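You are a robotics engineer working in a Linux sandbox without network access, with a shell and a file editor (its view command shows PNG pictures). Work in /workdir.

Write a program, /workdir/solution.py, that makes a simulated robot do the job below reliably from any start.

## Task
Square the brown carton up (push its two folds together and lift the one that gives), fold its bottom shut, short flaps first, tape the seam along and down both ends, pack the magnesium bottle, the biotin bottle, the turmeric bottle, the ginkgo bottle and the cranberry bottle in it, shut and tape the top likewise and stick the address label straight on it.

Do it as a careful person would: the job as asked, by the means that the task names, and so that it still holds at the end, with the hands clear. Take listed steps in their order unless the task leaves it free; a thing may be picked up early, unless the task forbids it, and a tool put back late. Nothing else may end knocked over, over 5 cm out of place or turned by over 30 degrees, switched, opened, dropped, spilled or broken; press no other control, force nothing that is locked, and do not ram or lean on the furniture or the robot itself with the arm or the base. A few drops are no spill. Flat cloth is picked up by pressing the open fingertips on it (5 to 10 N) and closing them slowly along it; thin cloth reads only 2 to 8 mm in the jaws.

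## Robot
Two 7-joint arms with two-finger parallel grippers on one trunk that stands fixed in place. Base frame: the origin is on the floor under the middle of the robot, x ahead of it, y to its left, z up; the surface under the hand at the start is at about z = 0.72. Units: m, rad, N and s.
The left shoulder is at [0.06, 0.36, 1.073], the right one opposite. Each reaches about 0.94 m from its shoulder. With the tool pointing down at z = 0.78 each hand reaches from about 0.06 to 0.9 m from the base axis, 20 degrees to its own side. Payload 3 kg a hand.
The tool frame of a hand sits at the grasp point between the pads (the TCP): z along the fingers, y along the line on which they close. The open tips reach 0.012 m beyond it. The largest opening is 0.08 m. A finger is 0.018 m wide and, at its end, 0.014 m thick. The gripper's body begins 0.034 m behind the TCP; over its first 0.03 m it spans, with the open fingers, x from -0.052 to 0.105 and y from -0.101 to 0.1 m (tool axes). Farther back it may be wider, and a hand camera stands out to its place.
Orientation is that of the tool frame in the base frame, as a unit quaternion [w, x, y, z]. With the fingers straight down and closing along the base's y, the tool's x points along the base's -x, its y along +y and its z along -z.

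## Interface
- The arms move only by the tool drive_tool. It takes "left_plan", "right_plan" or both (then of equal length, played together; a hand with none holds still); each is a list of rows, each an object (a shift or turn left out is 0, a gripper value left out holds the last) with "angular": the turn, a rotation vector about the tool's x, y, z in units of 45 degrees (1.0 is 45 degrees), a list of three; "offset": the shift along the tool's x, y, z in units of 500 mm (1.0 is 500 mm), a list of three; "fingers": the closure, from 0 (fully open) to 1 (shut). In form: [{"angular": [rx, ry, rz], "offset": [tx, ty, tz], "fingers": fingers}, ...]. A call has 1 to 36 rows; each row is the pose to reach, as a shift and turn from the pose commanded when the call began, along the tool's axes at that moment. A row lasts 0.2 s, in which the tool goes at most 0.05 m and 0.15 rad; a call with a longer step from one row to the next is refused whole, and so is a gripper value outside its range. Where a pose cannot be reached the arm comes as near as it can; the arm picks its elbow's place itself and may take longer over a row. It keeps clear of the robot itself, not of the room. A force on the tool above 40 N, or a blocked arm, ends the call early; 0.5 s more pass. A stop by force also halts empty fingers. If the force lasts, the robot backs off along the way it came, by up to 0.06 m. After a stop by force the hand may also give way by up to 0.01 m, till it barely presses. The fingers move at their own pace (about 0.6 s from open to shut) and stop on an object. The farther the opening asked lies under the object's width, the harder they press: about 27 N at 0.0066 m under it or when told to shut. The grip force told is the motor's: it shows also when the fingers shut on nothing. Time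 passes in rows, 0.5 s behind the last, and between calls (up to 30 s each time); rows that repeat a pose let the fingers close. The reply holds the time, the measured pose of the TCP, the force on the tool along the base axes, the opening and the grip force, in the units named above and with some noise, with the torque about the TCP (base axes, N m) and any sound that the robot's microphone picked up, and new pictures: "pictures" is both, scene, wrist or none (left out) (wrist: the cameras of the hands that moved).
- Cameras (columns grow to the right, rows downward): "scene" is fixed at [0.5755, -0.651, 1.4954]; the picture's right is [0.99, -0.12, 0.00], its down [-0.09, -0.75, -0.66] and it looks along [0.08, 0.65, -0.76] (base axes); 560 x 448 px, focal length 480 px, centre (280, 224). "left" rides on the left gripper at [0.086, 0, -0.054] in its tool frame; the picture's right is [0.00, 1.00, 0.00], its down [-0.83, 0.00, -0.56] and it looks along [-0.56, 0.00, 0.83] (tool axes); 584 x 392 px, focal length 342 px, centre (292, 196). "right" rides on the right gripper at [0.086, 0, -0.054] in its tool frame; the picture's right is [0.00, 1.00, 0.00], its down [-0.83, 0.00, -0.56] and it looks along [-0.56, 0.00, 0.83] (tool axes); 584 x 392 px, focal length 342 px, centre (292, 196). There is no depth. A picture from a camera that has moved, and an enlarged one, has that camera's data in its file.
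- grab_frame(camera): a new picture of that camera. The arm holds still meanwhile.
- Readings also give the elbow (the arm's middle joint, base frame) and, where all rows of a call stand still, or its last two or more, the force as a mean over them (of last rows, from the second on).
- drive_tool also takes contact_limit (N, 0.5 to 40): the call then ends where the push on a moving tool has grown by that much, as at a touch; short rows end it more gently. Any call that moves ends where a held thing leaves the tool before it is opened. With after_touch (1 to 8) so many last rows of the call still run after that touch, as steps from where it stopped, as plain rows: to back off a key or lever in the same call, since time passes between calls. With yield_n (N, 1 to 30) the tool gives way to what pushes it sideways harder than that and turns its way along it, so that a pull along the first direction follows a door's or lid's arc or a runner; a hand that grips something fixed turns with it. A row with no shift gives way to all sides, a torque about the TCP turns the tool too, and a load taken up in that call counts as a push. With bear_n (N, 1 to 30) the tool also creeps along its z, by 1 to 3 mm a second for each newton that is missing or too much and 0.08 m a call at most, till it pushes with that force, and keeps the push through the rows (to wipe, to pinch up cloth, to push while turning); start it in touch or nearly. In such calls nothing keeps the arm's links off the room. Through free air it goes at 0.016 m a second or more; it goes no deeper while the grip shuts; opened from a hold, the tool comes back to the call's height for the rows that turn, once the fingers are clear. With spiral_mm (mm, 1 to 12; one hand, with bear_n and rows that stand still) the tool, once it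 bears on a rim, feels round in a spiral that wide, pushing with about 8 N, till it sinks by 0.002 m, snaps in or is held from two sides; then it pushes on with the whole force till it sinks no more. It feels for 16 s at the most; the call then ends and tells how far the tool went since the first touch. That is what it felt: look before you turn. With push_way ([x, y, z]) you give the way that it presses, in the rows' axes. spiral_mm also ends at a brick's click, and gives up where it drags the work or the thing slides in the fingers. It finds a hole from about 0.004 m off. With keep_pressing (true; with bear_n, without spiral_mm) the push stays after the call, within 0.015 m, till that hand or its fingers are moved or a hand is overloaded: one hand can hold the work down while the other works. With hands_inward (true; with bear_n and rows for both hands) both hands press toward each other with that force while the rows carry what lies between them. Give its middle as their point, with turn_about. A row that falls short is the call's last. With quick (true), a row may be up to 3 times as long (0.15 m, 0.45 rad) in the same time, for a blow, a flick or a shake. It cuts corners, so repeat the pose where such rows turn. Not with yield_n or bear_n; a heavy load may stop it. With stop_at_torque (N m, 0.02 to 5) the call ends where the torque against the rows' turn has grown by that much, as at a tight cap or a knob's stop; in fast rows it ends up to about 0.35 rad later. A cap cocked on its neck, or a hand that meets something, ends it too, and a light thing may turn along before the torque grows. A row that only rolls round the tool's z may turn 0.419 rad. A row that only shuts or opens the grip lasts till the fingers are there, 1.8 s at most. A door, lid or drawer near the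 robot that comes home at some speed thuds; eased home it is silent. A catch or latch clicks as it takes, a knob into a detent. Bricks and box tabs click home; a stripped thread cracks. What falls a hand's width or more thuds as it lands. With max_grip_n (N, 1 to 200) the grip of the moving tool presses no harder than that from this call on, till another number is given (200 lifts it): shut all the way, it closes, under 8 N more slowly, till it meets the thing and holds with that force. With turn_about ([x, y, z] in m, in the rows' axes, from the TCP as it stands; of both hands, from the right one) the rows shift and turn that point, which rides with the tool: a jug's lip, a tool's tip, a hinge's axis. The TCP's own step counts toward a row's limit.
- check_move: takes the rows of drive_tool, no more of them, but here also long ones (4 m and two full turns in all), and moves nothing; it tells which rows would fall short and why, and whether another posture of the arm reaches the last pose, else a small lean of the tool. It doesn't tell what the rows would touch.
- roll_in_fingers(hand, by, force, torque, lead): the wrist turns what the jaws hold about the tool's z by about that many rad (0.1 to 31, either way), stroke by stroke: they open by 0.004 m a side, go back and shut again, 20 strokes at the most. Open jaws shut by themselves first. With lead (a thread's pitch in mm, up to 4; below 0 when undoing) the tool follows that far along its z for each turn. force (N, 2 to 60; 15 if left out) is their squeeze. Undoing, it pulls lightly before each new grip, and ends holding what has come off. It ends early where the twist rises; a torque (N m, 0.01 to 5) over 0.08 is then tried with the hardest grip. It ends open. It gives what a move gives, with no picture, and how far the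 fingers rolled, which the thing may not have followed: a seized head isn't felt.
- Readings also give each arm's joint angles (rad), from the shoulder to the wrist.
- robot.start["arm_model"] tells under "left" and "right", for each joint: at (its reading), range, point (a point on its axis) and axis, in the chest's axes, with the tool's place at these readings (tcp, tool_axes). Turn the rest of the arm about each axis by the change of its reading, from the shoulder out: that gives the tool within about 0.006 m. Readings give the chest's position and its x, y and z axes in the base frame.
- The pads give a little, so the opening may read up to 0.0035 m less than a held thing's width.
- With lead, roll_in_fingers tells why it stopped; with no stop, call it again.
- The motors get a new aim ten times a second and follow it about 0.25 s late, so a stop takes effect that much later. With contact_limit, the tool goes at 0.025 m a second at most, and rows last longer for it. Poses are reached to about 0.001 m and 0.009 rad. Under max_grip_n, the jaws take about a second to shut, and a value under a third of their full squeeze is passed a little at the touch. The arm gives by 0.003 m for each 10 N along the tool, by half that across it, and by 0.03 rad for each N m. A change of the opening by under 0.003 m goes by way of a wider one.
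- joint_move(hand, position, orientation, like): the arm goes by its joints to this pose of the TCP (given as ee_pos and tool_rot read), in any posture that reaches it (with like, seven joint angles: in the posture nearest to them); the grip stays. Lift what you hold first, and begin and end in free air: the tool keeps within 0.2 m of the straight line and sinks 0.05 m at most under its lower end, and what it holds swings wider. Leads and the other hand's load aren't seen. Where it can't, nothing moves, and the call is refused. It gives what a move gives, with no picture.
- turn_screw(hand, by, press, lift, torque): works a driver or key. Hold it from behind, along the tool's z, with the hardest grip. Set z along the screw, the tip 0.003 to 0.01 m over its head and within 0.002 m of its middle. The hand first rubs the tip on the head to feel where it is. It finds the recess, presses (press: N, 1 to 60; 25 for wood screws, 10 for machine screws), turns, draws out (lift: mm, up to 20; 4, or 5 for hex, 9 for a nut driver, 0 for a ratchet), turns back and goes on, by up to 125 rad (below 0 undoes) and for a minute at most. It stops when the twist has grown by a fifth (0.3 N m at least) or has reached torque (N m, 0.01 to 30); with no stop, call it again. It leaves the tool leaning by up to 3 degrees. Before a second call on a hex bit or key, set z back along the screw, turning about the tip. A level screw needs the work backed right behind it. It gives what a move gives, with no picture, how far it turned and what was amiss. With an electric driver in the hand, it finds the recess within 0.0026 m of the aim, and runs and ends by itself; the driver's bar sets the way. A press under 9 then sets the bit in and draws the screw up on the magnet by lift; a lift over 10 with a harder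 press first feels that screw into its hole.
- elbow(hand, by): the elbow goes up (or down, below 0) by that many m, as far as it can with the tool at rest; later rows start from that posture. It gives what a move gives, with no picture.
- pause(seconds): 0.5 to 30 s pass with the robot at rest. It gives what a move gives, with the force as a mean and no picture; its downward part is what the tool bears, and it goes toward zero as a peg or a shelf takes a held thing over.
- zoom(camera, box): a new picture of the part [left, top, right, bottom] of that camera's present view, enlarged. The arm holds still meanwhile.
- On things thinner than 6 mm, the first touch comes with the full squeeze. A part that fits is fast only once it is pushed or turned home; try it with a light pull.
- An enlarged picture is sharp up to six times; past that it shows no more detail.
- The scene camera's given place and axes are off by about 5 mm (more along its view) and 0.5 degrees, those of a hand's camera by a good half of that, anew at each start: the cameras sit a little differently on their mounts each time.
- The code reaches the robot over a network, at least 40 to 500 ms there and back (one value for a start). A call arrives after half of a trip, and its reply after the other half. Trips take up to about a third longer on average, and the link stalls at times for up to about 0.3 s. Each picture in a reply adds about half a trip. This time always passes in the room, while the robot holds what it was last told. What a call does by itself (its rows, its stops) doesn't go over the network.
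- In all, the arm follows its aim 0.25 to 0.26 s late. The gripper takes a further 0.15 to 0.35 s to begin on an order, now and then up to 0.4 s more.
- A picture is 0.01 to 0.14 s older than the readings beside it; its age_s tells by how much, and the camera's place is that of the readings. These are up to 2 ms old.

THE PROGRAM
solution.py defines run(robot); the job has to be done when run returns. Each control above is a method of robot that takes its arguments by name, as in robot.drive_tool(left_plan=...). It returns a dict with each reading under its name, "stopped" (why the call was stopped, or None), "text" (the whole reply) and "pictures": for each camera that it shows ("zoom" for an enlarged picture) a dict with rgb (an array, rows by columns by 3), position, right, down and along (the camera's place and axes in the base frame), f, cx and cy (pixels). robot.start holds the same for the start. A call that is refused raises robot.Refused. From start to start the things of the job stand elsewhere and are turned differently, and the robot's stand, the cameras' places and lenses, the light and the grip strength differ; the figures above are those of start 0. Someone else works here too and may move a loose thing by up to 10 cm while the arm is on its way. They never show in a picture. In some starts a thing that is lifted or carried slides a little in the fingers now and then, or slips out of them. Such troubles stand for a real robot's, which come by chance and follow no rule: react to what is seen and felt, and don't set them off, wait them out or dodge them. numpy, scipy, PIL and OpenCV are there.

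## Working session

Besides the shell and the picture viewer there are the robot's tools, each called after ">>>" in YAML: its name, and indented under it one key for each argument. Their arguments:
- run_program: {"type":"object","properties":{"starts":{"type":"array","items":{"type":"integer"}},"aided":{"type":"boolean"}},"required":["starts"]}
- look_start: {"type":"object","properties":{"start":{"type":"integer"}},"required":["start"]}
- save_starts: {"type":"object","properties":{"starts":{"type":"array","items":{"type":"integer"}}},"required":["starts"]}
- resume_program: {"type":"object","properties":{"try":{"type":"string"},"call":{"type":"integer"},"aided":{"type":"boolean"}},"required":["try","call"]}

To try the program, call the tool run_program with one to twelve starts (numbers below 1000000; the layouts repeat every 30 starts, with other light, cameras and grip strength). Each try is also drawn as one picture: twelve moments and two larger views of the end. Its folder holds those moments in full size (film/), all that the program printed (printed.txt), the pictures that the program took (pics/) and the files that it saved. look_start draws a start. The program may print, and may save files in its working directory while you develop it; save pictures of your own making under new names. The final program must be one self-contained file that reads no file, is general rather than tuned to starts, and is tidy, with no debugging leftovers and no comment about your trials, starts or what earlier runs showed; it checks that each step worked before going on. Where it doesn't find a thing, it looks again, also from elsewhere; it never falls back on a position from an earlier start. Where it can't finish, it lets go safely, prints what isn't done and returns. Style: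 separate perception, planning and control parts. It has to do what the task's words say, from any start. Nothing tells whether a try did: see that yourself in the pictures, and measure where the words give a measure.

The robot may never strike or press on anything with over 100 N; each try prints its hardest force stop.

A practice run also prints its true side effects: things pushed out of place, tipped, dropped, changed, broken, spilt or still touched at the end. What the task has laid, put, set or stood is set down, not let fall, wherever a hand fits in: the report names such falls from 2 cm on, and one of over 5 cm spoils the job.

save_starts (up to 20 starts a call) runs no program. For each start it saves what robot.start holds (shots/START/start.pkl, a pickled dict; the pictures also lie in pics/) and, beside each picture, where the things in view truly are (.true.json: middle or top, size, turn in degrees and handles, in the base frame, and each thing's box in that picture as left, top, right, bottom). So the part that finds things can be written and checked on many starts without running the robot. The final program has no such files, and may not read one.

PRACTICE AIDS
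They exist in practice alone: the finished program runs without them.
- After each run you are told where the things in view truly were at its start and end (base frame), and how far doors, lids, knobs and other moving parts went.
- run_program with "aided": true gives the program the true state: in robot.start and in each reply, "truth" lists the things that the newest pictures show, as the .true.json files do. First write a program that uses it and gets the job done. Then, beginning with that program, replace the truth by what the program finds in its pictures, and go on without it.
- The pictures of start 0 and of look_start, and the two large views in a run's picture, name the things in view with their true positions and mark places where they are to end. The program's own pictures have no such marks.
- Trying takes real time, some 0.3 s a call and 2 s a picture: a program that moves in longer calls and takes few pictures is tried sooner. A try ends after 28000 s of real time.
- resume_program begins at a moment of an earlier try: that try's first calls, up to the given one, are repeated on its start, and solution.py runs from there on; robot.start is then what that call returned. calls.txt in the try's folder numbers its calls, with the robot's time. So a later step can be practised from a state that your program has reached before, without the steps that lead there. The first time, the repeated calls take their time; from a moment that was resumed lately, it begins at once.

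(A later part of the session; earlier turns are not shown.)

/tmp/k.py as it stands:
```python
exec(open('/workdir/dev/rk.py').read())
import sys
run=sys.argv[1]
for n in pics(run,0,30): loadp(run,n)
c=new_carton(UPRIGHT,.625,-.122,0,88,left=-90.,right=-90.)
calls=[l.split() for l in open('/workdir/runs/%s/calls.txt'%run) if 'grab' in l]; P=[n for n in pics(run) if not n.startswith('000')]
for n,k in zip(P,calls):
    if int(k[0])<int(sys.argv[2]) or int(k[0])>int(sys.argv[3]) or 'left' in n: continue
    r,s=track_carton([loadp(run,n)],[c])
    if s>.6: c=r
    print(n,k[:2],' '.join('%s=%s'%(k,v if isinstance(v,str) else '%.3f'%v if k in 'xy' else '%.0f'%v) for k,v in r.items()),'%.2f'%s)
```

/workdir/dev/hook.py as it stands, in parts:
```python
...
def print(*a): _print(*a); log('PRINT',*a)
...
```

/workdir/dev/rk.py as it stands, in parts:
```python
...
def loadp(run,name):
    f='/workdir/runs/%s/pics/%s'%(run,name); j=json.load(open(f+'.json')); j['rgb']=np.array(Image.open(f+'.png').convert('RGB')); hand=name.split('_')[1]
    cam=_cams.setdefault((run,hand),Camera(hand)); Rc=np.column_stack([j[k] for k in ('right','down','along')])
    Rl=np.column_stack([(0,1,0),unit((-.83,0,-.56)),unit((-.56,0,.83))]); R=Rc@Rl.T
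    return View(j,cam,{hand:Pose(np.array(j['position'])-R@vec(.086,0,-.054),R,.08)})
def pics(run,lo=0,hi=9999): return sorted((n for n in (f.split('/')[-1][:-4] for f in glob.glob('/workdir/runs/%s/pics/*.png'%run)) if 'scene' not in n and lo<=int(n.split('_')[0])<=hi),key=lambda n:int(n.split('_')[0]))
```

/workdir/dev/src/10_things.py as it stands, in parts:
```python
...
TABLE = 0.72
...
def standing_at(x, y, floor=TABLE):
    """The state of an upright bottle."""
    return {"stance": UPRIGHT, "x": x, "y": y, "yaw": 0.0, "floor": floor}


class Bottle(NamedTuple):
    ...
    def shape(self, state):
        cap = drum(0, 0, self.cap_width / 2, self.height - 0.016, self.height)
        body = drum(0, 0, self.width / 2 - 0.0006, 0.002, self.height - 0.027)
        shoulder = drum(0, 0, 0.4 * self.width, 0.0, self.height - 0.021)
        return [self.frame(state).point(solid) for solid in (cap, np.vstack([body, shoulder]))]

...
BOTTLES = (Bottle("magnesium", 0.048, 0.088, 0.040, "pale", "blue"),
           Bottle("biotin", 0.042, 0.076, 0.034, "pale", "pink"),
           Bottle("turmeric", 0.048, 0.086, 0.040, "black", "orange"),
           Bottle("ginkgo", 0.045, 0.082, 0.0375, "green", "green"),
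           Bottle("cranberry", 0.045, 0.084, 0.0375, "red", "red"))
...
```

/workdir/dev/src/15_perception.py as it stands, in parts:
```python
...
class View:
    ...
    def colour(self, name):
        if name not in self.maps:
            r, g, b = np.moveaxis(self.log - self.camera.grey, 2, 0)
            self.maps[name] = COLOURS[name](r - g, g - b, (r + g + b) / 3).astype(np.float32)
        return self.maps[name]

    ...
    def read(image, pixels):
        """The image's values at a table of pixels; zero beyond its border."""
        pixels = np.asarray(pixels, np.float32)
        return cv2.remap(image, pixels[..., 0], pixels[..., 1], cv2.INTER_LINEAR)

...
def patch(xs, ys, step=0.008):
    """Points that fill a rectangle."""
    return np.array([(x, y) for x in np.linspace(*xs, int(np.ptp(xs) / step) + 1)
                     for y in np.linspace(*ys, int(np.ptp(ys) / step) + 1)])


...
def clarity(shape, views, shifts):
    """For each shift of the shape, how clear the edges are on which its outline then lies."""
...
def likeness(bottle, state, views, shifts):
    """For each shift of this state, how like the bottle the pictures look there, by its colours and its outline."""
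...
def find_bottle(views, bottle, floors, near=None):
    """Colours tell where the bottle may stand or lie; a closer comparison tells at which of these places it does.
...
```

```bash
cd /workdir; head -24 runs/084_start155/log.txt | cut -c1-190; grep -n "is_free\|pack_bottle\|set_bottle" runs/084_start155/trace.txt | cut -c1-170 | head -16; sed -n 1,75p dev/src/20_planning.py; cat dev/off.py
```

```text
  see 438 upright x=0.589 y=-0.138 yaw=10 corner=93 right=-84 far=-0 left=-66 near=2 sup 0.92 err [-1. -0.  0.] -0 btf=-86 bw=93 fbf=90 ftf=-67 lbf=90 ltf=15 lw=87
STEP spread_flaps call 438 t=714 wall 6
  see 450 upright x=0.589 y=-0.138 yaw=9 corner=93 right=-89 far=0 left=-90 near=3 sup 0.92 err [-1. -0.  0.] -1 btf=-91 bw=93 fbf=90 ftf=-91 lbf=90 ltf=15 lw=87
STEP pack call 450 t=740 wall 30
  find_bottle 454 biotin bottle stance=upright x=0.619 y=0.128 yaw=0 floor=1 err [-2. -1.]
  find_bottle 460 biotin bottle stance=upright x=0.622 y=0.127 yaw=0 floor=1 err [ 1. -2.]
  find_bottle 464 biotin bottle stance=upright x=0.621 y=0.127 yaw=0 floor=1 err [ 0. -2.]
  find_bottle 468 biotin bottle stance=upright x=0.620 y=0.129 yaw=0 floor=1 err [-1. -0.]
  see 473 upright x=0.589 y=-0.138 yaw=9 corner=93 right=-90 far=0 left=-90 near=15 sup 0.94 err [-1.  0.  0.] -1 fbf=90 ftf=-91 lbf=90 rbf=90 rw=87
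  find_bottle 481 ginkgo bottle stance=upright x=0.757 y=0.232 yaw=0 floor=1 err [ 1. -2.]
  see 486 upright x=0.589 y=-0.141 yaw=12 corner=93 right=-90 far=-1 left=-90 near=24 sup 0.95 err [-1. -0.  0.] 0 ftf=-91
  find_bottle 492 cranberry bottle stance=upright x=0.794 y=0.076 yaw=0 floor=1 err [ 1. -1.]
  see 497 upright x=0.591 y=-0.151 yaw=2 corner=93 right=-90 far=-0 left=-90 near=25 sup 0.96 err [-1.  1.  0.] -1 fbf=90 ftf=-90 rbf=90 rw=87
  see 506 upright x=0.592 y=-0.153 yaw=-1 corner=93 right=-89 far=1 left=-90 near=25 sup 0.89 err [-1.  0.  0.] -1 bbf=90 btf=-90 bw=93 ftf=-90 lbf=90 ltf=25 lw=87
STEP shut_top call 506 t=838 wall 132
  see 532 upright x=0.591 y=-0.153 yaw=-0 corner=92 right=90 far=88 left=90 near=88 sup 0.98 err [-1.  0.  0.] -0 btf=90 bw=93 fbf=90 ftf=90 lbf=90 ltf=90 lw=87 rtf=90
  find_gun 535 red tape gun x=0.766 y=-0.450 yaw=9 
  find_gun 537 red tape gun x=0.766 y=-0.450 yaw=9 
  seat 545 -2.6 [-27.3  17.2   3.4]
  seat 548 -1.5 [-27.1  17.5   3.9]
  roll 551 8 6 [-1. -1.  2.] grip 30
  roll 559 13 10 [-2. -1. -5.] grip 30
  roll 575 26 19 [ 8. -1. -7.] grip 30
  TEXT 603 tear_off:1367 heard: snap
30:474 784 drive is_free:2069 L [ 0.535 -0.116  0.818] F[-2.1  2.9  8.8] g0.0332 q[ 0.6  0.8  0.2  1.6 -0.   0.8 -2.2] | 
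31:475 785 drive set_bottle_down:1942 L [ 0.535 -0.117  0.819] F[-2.7  1.4  4.3] g0.0332 q[ 0.6  0.8  0.2  1.6 -0.   0.8 -2.2] | stopped in row 2 (left hand): the force o
32:476 786 drive set_bottle_down:1945 L [ 0.535 -0.117  0.82 ] F[-1.9  0.7  3.1] g0.0403 q[ 0.6  0.8  0.2  1.6 -0.   0.8 -2.2] | 
33:477 789 drive pack_bottle:2063 L [0.659 0.099 0.951] F[ 0.8 -1.1  0.3] g0.0403 q[ 0.3  0.5  0.1  1.7  0.   1.1 -2.6] | 
41:487 809 drive is_free:2069 L [ 0.641 -0.159  0.823] F[-0.4 -0.1 -0.8] g0.0366 q[ 0.7  1.   0.1  1.2 -0.2  0.9  1.1] | 
42:488 811 drive set_bottle_down:1942 L [ 0.643 -0.158  0.809] F[-0.1 -0.3  0.5] g0.0366 q[ 0.7  1.   0.1  1.1 -0.2  0.9  1.1] | stopped in row 5 (left hand): the force o
43:489 812 drive set_bottle_down:1945 L [ 0.642 -0.157  0.809] F[-0.7 -0.5 -0.9] g0.0438 q[ 0.7  1.   0.1  1.1 -0.2  0.9  1.1] | 
44:490 814 drive pack_bottle:2063 L [0.658 0.101 0.952] F[0.9 0.6 0.8] g0.0438 q[ 0.4  0.4  0.   1.9 -0.1  0.8  0.7] | 
50:498 828 drive is_free:2069 L [ 0.641 -0.121  0.822] F[0.3 0.3 1.2] g0.0366 q[ 0.7  0.9  0.   1.4 -0.2  0.8  0.9] | 
51:499 829 drive set_bottle_down:1942 L [ 0.641 -0.121  0.822] F[0.  0.2 0.7] g0.0366 q[ 0.7  0.9  0.   1.4 -0.2  0.8  0.9] | stopped in row 2 (left hand): the force on t
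52:500 830 drive set_bottle_down:1945 L [ 0.64  -0.121  0.823] F[-0.8 -0.2  0. ] g0.0436 q[ 0.7  0.9  0.   1.4 -0.2  0.8  0.9] | 
53:501 832 drive pack_bottle:2063 L [0.658 0.1   0.951] F[ 0.2 -0.3 -0.5] g0.0436 q[ 0.4  0.4  0.   1.9 -0.1  0.7  0.5] | 
# ======================================================================================== planning
# These functions only compute poses of the hands. Most work in a frame of the carton.

HIGH, CARRY_HEIGHT, CARTON_FLOOR = 1.12, 0.95, TABLE + 0.0075
SHOULDER = {hand: vec(0.06, 0.36 * SIDE[hand]) for hand in HANDS}
SHOULDER_HEIGHT, STRETCH = 1.073, 0.795
CAMERA_IN_TOOL = Pose(vec(0.086, 0, -0.054), axes(vec(-0.56, 0, 0.83), Y))
ROLLER_IN_TOOL, ROLLER_RADIUS = vec(-0.1725, -0.031, 0.003), 0.012

# Arm postures, as joint angles, for the kinds of work.
POSTURES = {
    "down": {"left": (0.3, 0.4, 0.2, 1.8, 0.0, 1.0, 0.5), "right": (0.0, 0.5, 0.0, 1.7, 0.0, 1.0, 0.0)},
    "from the side": {"left": (0.08, 0.46, 0.17, 1.82, 1.38, 1.12, 0.94), "right": (-0.65, 0.51, 0.53, 1.82, 0.99, 1.34, 0.93)},
    "against the sides": {"left": (0.04, 0.66, 0.41, 1.99, 1.78, 0.97, 0.0), "right": (-0.67, 0.64, 0.63, 2.17, 1.27, 1.1, 0.07)},
    "across": {"left": (0.46, 0.77, 0.43, 1.27, -0.32, 1.17, -0.66), "right": (-0.3, 0.7, 0.3, 1.6, 0.2, 1.0, -1.5)},
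    "level pinch": {"left": (1.13, 1.08, 0.05, 1.74, -1.98, 1.49, 1.27)},
    "upright pinch": {"left": (0.86, 0.77, 0.08, 1.86, -2.18, 1.31, -0.45)},
    "forward": {"left": (0.04, 0.8, 0.24, 1.6, -2.0, 0.4, 0.4)},
    "looking back": {"left": (0.5, 0.1, 0.3, 1.9, -0.2, 1.0, 0.5), "right": (-0.1, 0.6, 0.5, 1.4, -0.5, 1.0, -2.6)},
}


def wrist_turn(hand, R):
    """How far the last joint turns a hand that points down into this orientation; the two arms are mirror images."""
    return wrap(SIDE[hand] * np.degrees(np.arctan2(-R[0, 1], R[1, 1])) + 70) - 70


def half_turn(hand, start, end):
    """The hand's orientation halfway through its turn about the vertical, going round the way that the wrist can."""
    return turn(Z, SIDE[hand] * (wrist_turn(hand, end) - wrist_turn(hand, start)) / 2) @ start


def joints_for(hand, posture, R):
    """The joint angles of a posture; pointing down, the last joint follows the hand's turn, short of its nearer stop."""
    *arm, wrist = POSTURES[posture][hand]
    return [*arm, float(min(wrist + np.radians(wrist_turn(hand, R)), 0.5)) if posture == "down" else wrist]


def wrist_from_shoulder(hand, pose):
    return pose.point(-0.21 * Z) - vec(*SHOULDER[hand], SHOULDER_HEIGHT)


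def within_stretch(hand, pose):
    """The pose, drawn level toward the shoulder if the arm would have to be nearly straight for it."""
    wrist = wrist_from_shoulder(hand, pose)
    beyond = np.hypot(*wrist[:2]) - np.sqrt((STRETCH - 0.015) ** 2 - wrist[2] ** 2)
    return pose.moved(-max(beyond, 0) * unit(wrist * (X + Y)))


def pointing(heading, dip):
    """Fingers level at this heading, then dipped; the hand's camera is on top, and ahead once they point down."""
    return turn(Z, heading) @ turn(Y, dip) @ axes(X, Z)


def from_side(hand, dip):
    return pointing(-90 * SIDE[hand], dip)


def tip_at(point, R, gap=None, edge=0.0):
    """The pose that puts the fingers' end at a point: its edge on the camera's side (1) or the other one (-1)."""
    return Pose(point - R @ vec(0.009 * edge, 0, 0.012), R, gap)


def looking(eye, target):
    """The pose in which the hand's camera is at eye and looks at the target, with the fingers beyond it."""
    along = unit(target - eye)
    return (Pose(eye, axes(along, np.cross(Z, along))) @ CAMERA_IN_TOOL.inverse()).opened(0.08)


def carton_viewpoints(carton, wide):
    middle = carton_frame(carton).p
    back, out = (0.18, 0.33) if wide else (0.22, 0.22)
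    height = (1.19 if carton["stance"] == UPSIDE_DOWN else 1.15) + 0.04 * wide
    return {hand: looking(vec(middle[0] - back, middle[1] + out * SIDE[hand], height), middle) for hand in HANDS}

exec(open('/workdir/dev/lib0.py').read()); exec(open('/workdir/dev/kin.py').read())
np.set_printoptions(precision=3,suppress=True,linewidth=160)
def arms(n=18):
    st=pickle.load(open('/workdir/shots/%d/start.pkl'%n,'rb'))
    return st,{h:Arm(st['arm_model'][h],np.array(st['chest position'])) for h in ('left','right')}
def reach(arm,p,R,n=12,seed=0):
    rng=np.random.default_rng(seed); out=[]
    for k in range(n):
        q0=arm.at if k==0 else arm.lim[:,0]+(arm.lim[:,1]-arm.lim[:,0])*rng.uniform(0.15,0.85,7)
        q,e=arm.ik(p,R,q0,centre=0.05)
        out.append((e,q))
    ok=[q for e,q in out if e<1e-3]
    return ok if ok else min(e for e,q in out)
def track(arm,poses,q0,centre=0.02):
    q=np.array(q0); Q=[]
    for p,R in poses:
        q,e=arm.ik(p,R,q,n=30,centre=centre); Q.append(q)
        if e>2e-3: return None
    return np.array(Q)
def options(arm,poses,n=16):
    ok=reach(arm,*poses[0],n=n)
    if not isinstance(ok,list): print('  first pose short',round(ok,3)); return
    seen=[]
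    for q in ok:
        if any(np.abs(q-s).max()<0.5 for s in seen): continue
        seen.append(q); Q=track(arm,poses,q)
        if Q is None: print('  fail',q.round(2)); continue
        m=np.minimum(Q-arm.lim[:,0],arm.lim[:,1]-Q).min(0)
        print('  ok',q.round(2),'->',Q[-1].round(2),'margin %.2f j%d'%(m.min(),m.argmin()+1),'elbow',arm.fk(q)[2][3].round(2))
ROLLER=A(-0.1835,-0.034,0.003)
def gunpose(Pr,s,gam):
    g=np.radians(gam); u=-Z*np.cos(g)-s*np.sin(g); v=s*np.cos(g)-Z*np.sin(g)
    R=np.column_stack([-u,-v,np.cross(u,v)]); return Pr-R@ROLLER,R
```

```bash
cd /workdir; sed "s/or 'left' in n//" /tmp/k.py > /tmp/k2.py; python3 /tmp/k2.py 083_start155 400 442; cat dev/kin.py; python3 - <<'EOF'
exec(open('/workdir/dev/rk.py').read())
for n in pics('083_start155',0,30): loadp('083_start155',n)
V=[loadp('083_start155',n) for n in ('468_left','470_left')]
print(find_bottle(V,BOTTLES[1],{TABLE:1}))
EOF
```

```text
449_left ['401', '646.1'] stance=upright x=0.625 y=-0.127 yaw=-0 corner=92 right=-84 far=-2 left=-85 near=0 0.90
450_right ['402', '646.1'] stance=upright x=0.626 y=-0.125 yaw=-1 corner=93 right=-87 far=2 left=-87 near=0 0.94
454_left ['406', '654.1'] stance=upright x=0.621 y=-0.122 yaw=-3 corner=95 right=25 far=88 left=25 near=88 0.70
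459_right ['411', '662.3'] stance=upright x=0.626 y=-0.125 yaw=-1 corner=93 right=-85 far=88 left=-88 near=88 0.82
468_left ['419', '679.0'] stance=upright x=0.625 y=-0.128 yaw=0 corner=92 right=-85 far=88 left=-85 near=88 0.89
470_left ['421', '681.3'] stance=upright x=0.627 y=-0.125 yaw=1 corner=91 right=-85 far=88 left=-83 near=88 0.76
486_left ['436', '716.1'] stance=upright x=0.583 y=-0.141 yaw=10 corner=91 right=-85 far=88 left=-67 near=88 0.98
491_right ['441', '722.9'] stance=upright x=0.592 y=-0.139 yaw=9 corner=93 right=-85 far=88 left=-67 near=88 0.84
class Arm:
    def __init__(s,model,chest):
        s.at=np.array(model['at']); s.lim=np.array(model['range']); s.pt=np.array(model['point'])+chest
        s.ax=np.array([unit(a) for a in model['axis']]); s.tcp=np.array(model['tcp'])+chest
        s.R0=Rot.from_matrix(np.array(model['tool_axes']).T).as_matrix()
    def fk(s,q):
        R=np.eye(3); t=np.zeros(3); P=[]; W=[]
        Rs=Rot.from_rotvec(s.ax*(np.asarray(q)-s.at)[:,None]).as_matrix()
        for i in range(7):
            P.append(R@s.pt[i]+t); W.append(R@s.ax[i])
            t=R@(s.pt[i]-Rs[i]@s.pt[i])+t; R=R@Rs[i]
        return R@s.tcp+t,R@s.R0,np.array(P),np.array(W)
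    def ik(s,p,R,q0,n=80,margin=0.05,centre=0.0):
        q=np.array(q0,float); lo=s.lim[:,0]+margin; hi=s.lim[:,1]-margin
        for k in range(n):
            pp,RR,P,W=s.fk(q)
            e=np.r_[p-pp,0.3*Rot.from_matrix(R@RR.T).as_rotvec()]
            if np.linalg.norm(e)<2e-4 and (centre==0 or k>n//2): break
            J=np.vstack([np.cross(W,pp-P).T,0.3*W.T])
            Ji=J.T@np.linalg.inv(J@J.T+1e-4*np.eye(6))
            dq=Ji@e
            if centre:
                u=(q-(lo+hi)/2)/((hi-lo)/2)
                dq-=centre*(np.eye(7)-Ji@J)@(u**3)
            dq*=min(1,0.3/np.abs(dq).max())
            q=np.clip(q+dq,lo,hi)
        return q,np.linalg.norm(e)
{'x': np.float64(0.5917315321117852), 'y': np.float64(0.15655674171018683), 'yaw': np.float64(-80.39119685108881), 'stance': 'lying', 'floor': 0.72}
```

```bash
cd /workdir; sed -n 75,150p dev/src/20_planning.py; sed -n 261,275p dev/src/40_job.py; grep -n "def slide" -A22 dev/src/40_job.py; grep -n "def carry_frames" -A14 dev/src/20_planning.py
```

```text
def side_viewpoint(hand, carton):
    middle = carton_frame(carton).p
    return looking(vec(0.44, middle[1] + 0.38 * SIDE[hand], 1.16), middle)


def seam_viewpoints(carton):
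    """From where the right camera sees the seam with its far end, and the left one with its near end."""
    rim = rim_frame(carton)
    return {"right": rim @ Pose(vec(0.17, -0.025, 0.12), pointing(0, 72), 0.08),
            "left": looking(rim.point(vec(-0.27, 0.1, 0.24)), rim.point(vec(-0.03, 0, -0.02)))}


def viewpoints(hand, place):
    """Two poses from which a hand's camera looks at a place, more from its own side than from the carton's."""
    target = vec(place["x"], place["y"], place.get("floor", TABLE))
    return [looking(vec(min(target[0] - 0.22, 0.64), target[1] + SIDE[hand] * aside, 1.1), target) for aside in (0.14, -0.04)]


def within(frame, path):
    return [frame @ pose for pose in path]


def half_turned(carton):
    """The same standing carton, described from its other end."""
    flaps = dict(zip(FLAPS, (carton[name] for name in FLAPS[2:] + FLAPS[:2])))
    return {**carton, **flaps, "yaw": wrap(carton["yaw"] + 180)}


def astray(thing, goal, reach, angle):
    return distance(thing, goal) > reach or abs(wrap(thing["yaw"] - goal["yaw"])) > angle


def carry_frames(carton, goal, lift=0.0, count=12):
    """Frames of the carton on its way to the goal frame, its lowest corner so far above the table."""
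    start = carton_frame(carton)
    corners, spin = start.local(np.vstack(carton_shape(carton))), rotation_between(start.R, goal.R)
    frames = []
    for k in np.linspace(0, 1, count + 1):
        frame = Pose(start.p + k * (goal.p - start.p), start.R @ Rotation.from_rotvec(k * spin).as_matrix())
        frames.append(frame.moved((TABLE + lift - frame.point(corners)[:, 2].min()) * Z))
    return frames + [goal]


def flap_pinch(carton, goal):
    """In the carton's frame: the left hand pinching the more upright long flap, to slide the carton to the goal."""
    name = "left" if abs(carton["left"]) < abs(carton["right"]) + 10 else "right"
    out, z = on_flap(carton[name], 0.059, SIDE_WALL, 0)
    midway = carton["yaw"] + wrap(goal["yaw"] - carton["yaw"]) / 2
    heading = min((0, 180), key=lambda turned: abs(wrap(turned + midway - 80)))
    return Pose(vec(0, SIDE[name] * out, WALL / 2 + z), pointing(heading, 90), 0.03)


# ------------------------------------------------------------------------------- room on the table

def flat_spot(table_edge, bottles):
    """Where the flat carton is squared up: its bottom flaps out over the table's edge, clear of the bottles."""
    x = table_edge + 0.083
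    nearest = min([place["y"] for place in bottles.values() if place["x"] < x + 0.17], default=1.0)
    return {"x": x, "y": min(-0.1, nearest - 0.215), "yaw": 0.0}


def standing_spot(table_edge, bottles, stance, folded):
    """Where the squared carton stands: across for folding its bottom in, lengthwise for all that follows."""
    nearest = min([place["y"] for place in bottles.values() if place["x"] < table_edge + 0.24], default=1.0)
    y = min(-0.122, nearest - 0.19)
    if stance == UPRIGHT:
        return {"x": table_edge + 0.083, "y": y, "yaw": 0.0}
    return {"x": table_edge + 0.112, "y": y, "yaw": 0.0} if folded else {"x": table_edge + 0.134, "y": y, "yaw": -90.0}


def bottle_floors(table_edge, label, carton):
    """Where a bottle may rest within the left arm's stretch: on the table, clear of feeder and carton, or on a spread flap."""
    table = (MAP[..., 0] > table_edge) & (np.linalg.norm(MAP[..., :2] - SHOULDER["left"], axis=2) < 0.94)
    if label:
            return
        corner = self.carton["corner"]
        touch = tip_at(vec(0, -WIDTH * cos(corner) * (0.5 if corner < 12 else 1), 2 * CARD + WIDTH * sin(corner)), DOWN, 0.08)
        start = place_of(self.carton) @ touch
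        self.stand_by("left")
        self.come("right", start.moved(0.03 * Z), "down")
        arms.move(right=start.moved(0.002 * Z), step=0.01)
        arms.move(right=[arms.aim["right"]] * 5, bear_n=6)
        self.expect(**goal)
        arms.move(right=(place_of(goal) @ touch).at_height(arms.aim["right"].p[2]), step=0.01, swing=0.05, bear_n=6)
        arms.shift("right", 0.05 * Z)

    def push_folds(self):
        """Push the two folds together, lift the one that gives, and open the carton till it stays partly open."""
        arms, place = self.arms, place_of(self.carton)
337:    def slide(self):
338-        """Turn and shift the standing carton by an upright flap."""
339-        goal = {**self.carton, **self.spot()}
340-        if goal["left"] >= 38 and self.carton["yaw"] < -45:
341-            goal["yaw"] = -180.0
342-        self.stand_by("right")
343-        self.pinch(carton_frame(self.carton) @ flap_pinch(self.carton, goal), "across")
344-        self.carry_by_flap(goal)
345-
346-    # ---------------------------------------------------------------------------------- the bottom
347-
348-    def fold_bottom_in(self):
349-        """Fold the short flaps down, and a long one over them far enough to keep them there."""
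350-        arms, deep = self.arms, self.carton["left"] > 20
351-        frame = rim_frame(self.carton) @ level(0, 0, 0, 90)
352-        ways = {hand: [within(frame, part) for part in pinch_fold(hand, deep)] for hand in HANDS}
353-        for hand in HANDS:
354-            self.come(hand, ways[hand][0][0].moved(0.06 * SIDE[hand] * Y), "from the side")
355-        self.expect(far=85.0, near=85.0, left=45.0 if deep else 28.0)
356-        for part, step in enumerate((0.02, 0.006, 0.04, 0.01)):
357-            arms.move(**{hand: ways[hand][part] for hand in HANDS}, step=step)
358-            if part == 1 and min(arms.force(hand)[2] for hand in HANDS) < 3:
359-                raise Trouble("a short flap is not under the finger")
109:def carry_frames(carton, goal, lift=0.0, count=12):
110-    """Frames of the carton on its way to the goal frame, its lowest corner so far above the table."""
111-    start = carton_frame(carton)
112-    corners, spin = start.local(np.vstack(carton_shape(carton))), rotation_between(start.R, goal.R)
113-    frames = []
114-    for k in np.linspace(0, 1, count + 1):
115-        frame = Pose(start.p + k * (goal.p - start.p), start.R @ Rotation.from_rotvec(k * spin).as_matrix())
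116-        frames.append(frame.moved((TABLE + lift - frame.point(corners)[:, 2].min()) * Z))
117-    return frames + [goal]
118-
119-
120-def flap_pinch(carton, goal):
121-    """In the carton's frame: the left hand pinching the more upright long flap, to slide the carton to the goal."""
122-    name = "left" if abs(carton["left"]) < abs(carton["right"]) + 10 else "right"
123-    out, z = on_flap(carton[name], 0.059, SIDE_WALL, 0)
```

```bash
cd /workdir; sed -n 150,205p dev/src/20_planning.py; cat > /tmp/k3.py <<'EOF'
exec(open('/workdir/dev/rk.py').read())
run='083_start157'
for n in pics(run,0,30): loadp(run,n)
calls=[int(l.split()[0]) for l in open('/workdir/runs/%s/calls.txt'%run) if 'grab' in l]; m=dict(zip(calls,[n for n in pics(run) if not n.startswith('000')]))
near=standing_at(.685,.232); b=BOTTLES[1]
for ks in ((350,352),(346,),(356,),(376,),(386,)):
    V=[loadp(run,m[k]) for k in ks]; print(ks,find_bottle(V,b,{TABLE:1},near), likeness(b,near,V,patch((-0.014, 0.014), (-0.014, 0.014), 0.002) @ np.eye(2, 3)).max())
v=loadp(run,m[346]); sh=patch((-0.014, 0.014), (-0.014, 0.014), 0.002) @ np.eye(2, 3); print(clarity(b.shape(near),[v],sh).max())
Image.fromarray(np.hstack([v.rgb,*[np.dstack([v.colour(c)*255]*3) for c in ('pink','pale')]]).astype(np.uint8)).resize((1314,294)).save('/tmp/a.png')
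EOF
python3 /tmp/k3.py
```

```text
    if label:
        x, y, _ = np.moveaxis(place_of(label).local(MAP), 2, 0)
        table &= (x < -0.045) | (np.abs(y) > 0.065)
    if carton["stance"] != UPRIGHT:
        return {TABLE: table}
    x, y, _ = np.moveaxis(place_of(carton).local(MAP), 2, 0)
    return {TABLE: table & ((np.abs(x) > 0.115) | (y > 0.085)),
            lid_frame(carton).p[2]: (np.abs(x) < 0.11) & (y > 0.07) & (y < 0.16)}


def out_of_reach(place):
    """Whether a bottle is too far off to be packed from there."""
    return np.linalg.norm(vec(place["x"], place["y"]) - SHOULDER["left"]) > 0.81


def by_the_flap(place, carton):
    """Whether a bottle stands so near the spread left flap, or under it, that the hand cannot come straight down on it."""
    x, y, _ = place_of(carton).local(place_of(place).p)
    return carton["stance"] == UPRIGHT and place["floor"] == TABLE and abs(x) < 0.15 and y < 0.188


def in_the_way(place):
    """Whether a bottle is where the carton will be handled, or out of reach."""
    return place["y"] < 0.06 or out_of_reach(place)


def bottle_spot(others, bare, table_edge, near):
    """A place on the bare table, to the left of the carton, that is well away from the other bottles."""
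    x, y = MAP[..., 0], MAP[..., 1]
    apart = np.min([np.hypot(x - place["x"], y - place["y"]) for place in others] + [np.full(x.shape, 0.08)], axis=0)
    fitting = (x > table_edge + 0.045) & (x < 0.78) & (y > 0.11) & (y < 0.28)
    off = np.hypot(x - np.clip(near["x"], table_edge + 0.12, 0.75), y - np.clip(near["y"], 0.14, 0.24))
    place, _ = best_place((fitting * (0.1 + apart + 0.05 * bare - 0.2 * off))[None])
    return standing_at(place["x"], place["y"])


def gun_spot(gun, carton, goal):
    """The nearest place at which the tape gun is clear of the flat carton's way and of the fingers at its fold."""
    outline = np.vstack([ring(GUN_ROLL_RADIUS, GUN_ROLL, 24), patch((-0.155, 0), (0.0, 0.0))]) @ np.eye(2, 3)
    frames = [place_of({name: carton[name] + k * (goal[name] - carton[name]) for name in goal}) for k in (0.4, 0.6, 0.8, 1)]

    def clear(place):
        for frame in frames:
            x, y, _ = frame.local(place_of(place).point(outline)).T
            if np.any((np.abs(x) < 0.14) & (y > -0.265) | (np.abs(x) < 0.04) & (y > -0.3)):
                return False
        return True

    shifts = sorted(patch((0, 0.08), (-0.08, 0), 0.005), key=np.linalg.norm)
    places = [{**gun, "x": gun["x"] + dx, "y": gun["y"] + dy} for dx, dy in shifts]
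    return next((place for place in places if clear(place)), places[-1])


# ------------------------------------------------------------------------------------ squaring up
# In the place of the lying carton: the middle of the wall on the table, z from the table's top.

(350, 352) {'stance': 'upright', 'x': np.float64(0.6850739518414418), 'y': np.float64(0.2318212102104145), 'yaw': 0.0, 'floor': 0.72} 0.8539526821165294
(346,) {'stance': 'upright', 'x': np.float64(0.7479394303261053), 'y': np.float64(0.1357503515762414), 'yaw': 0.0, 'floor': 0.72} 0.42767784256843516
(356,) {'stance': 'upright', 'x': np.float64(0.7479959530343386), 'y': np.float64(0.13405192963860424), 'yaw': 0.0, 'floor': 0.72} 0.4582506532403726
(376,) {'stance': 'upright', 'x': np.float64(0.6858523943892463), 'y': np.float64(0.23152276554499024), 'yaw': 0.0, 'floor': 0.72} 0.4735189628492595
(386,) {'stance': 'upright', 'x': np.float64(0.6859284500401902), 'y': np.float64(0.23152010802823014), 'yaw': 0.0, 'floor': 0.72} 0.5426998845699854
0.6931015873371169
```

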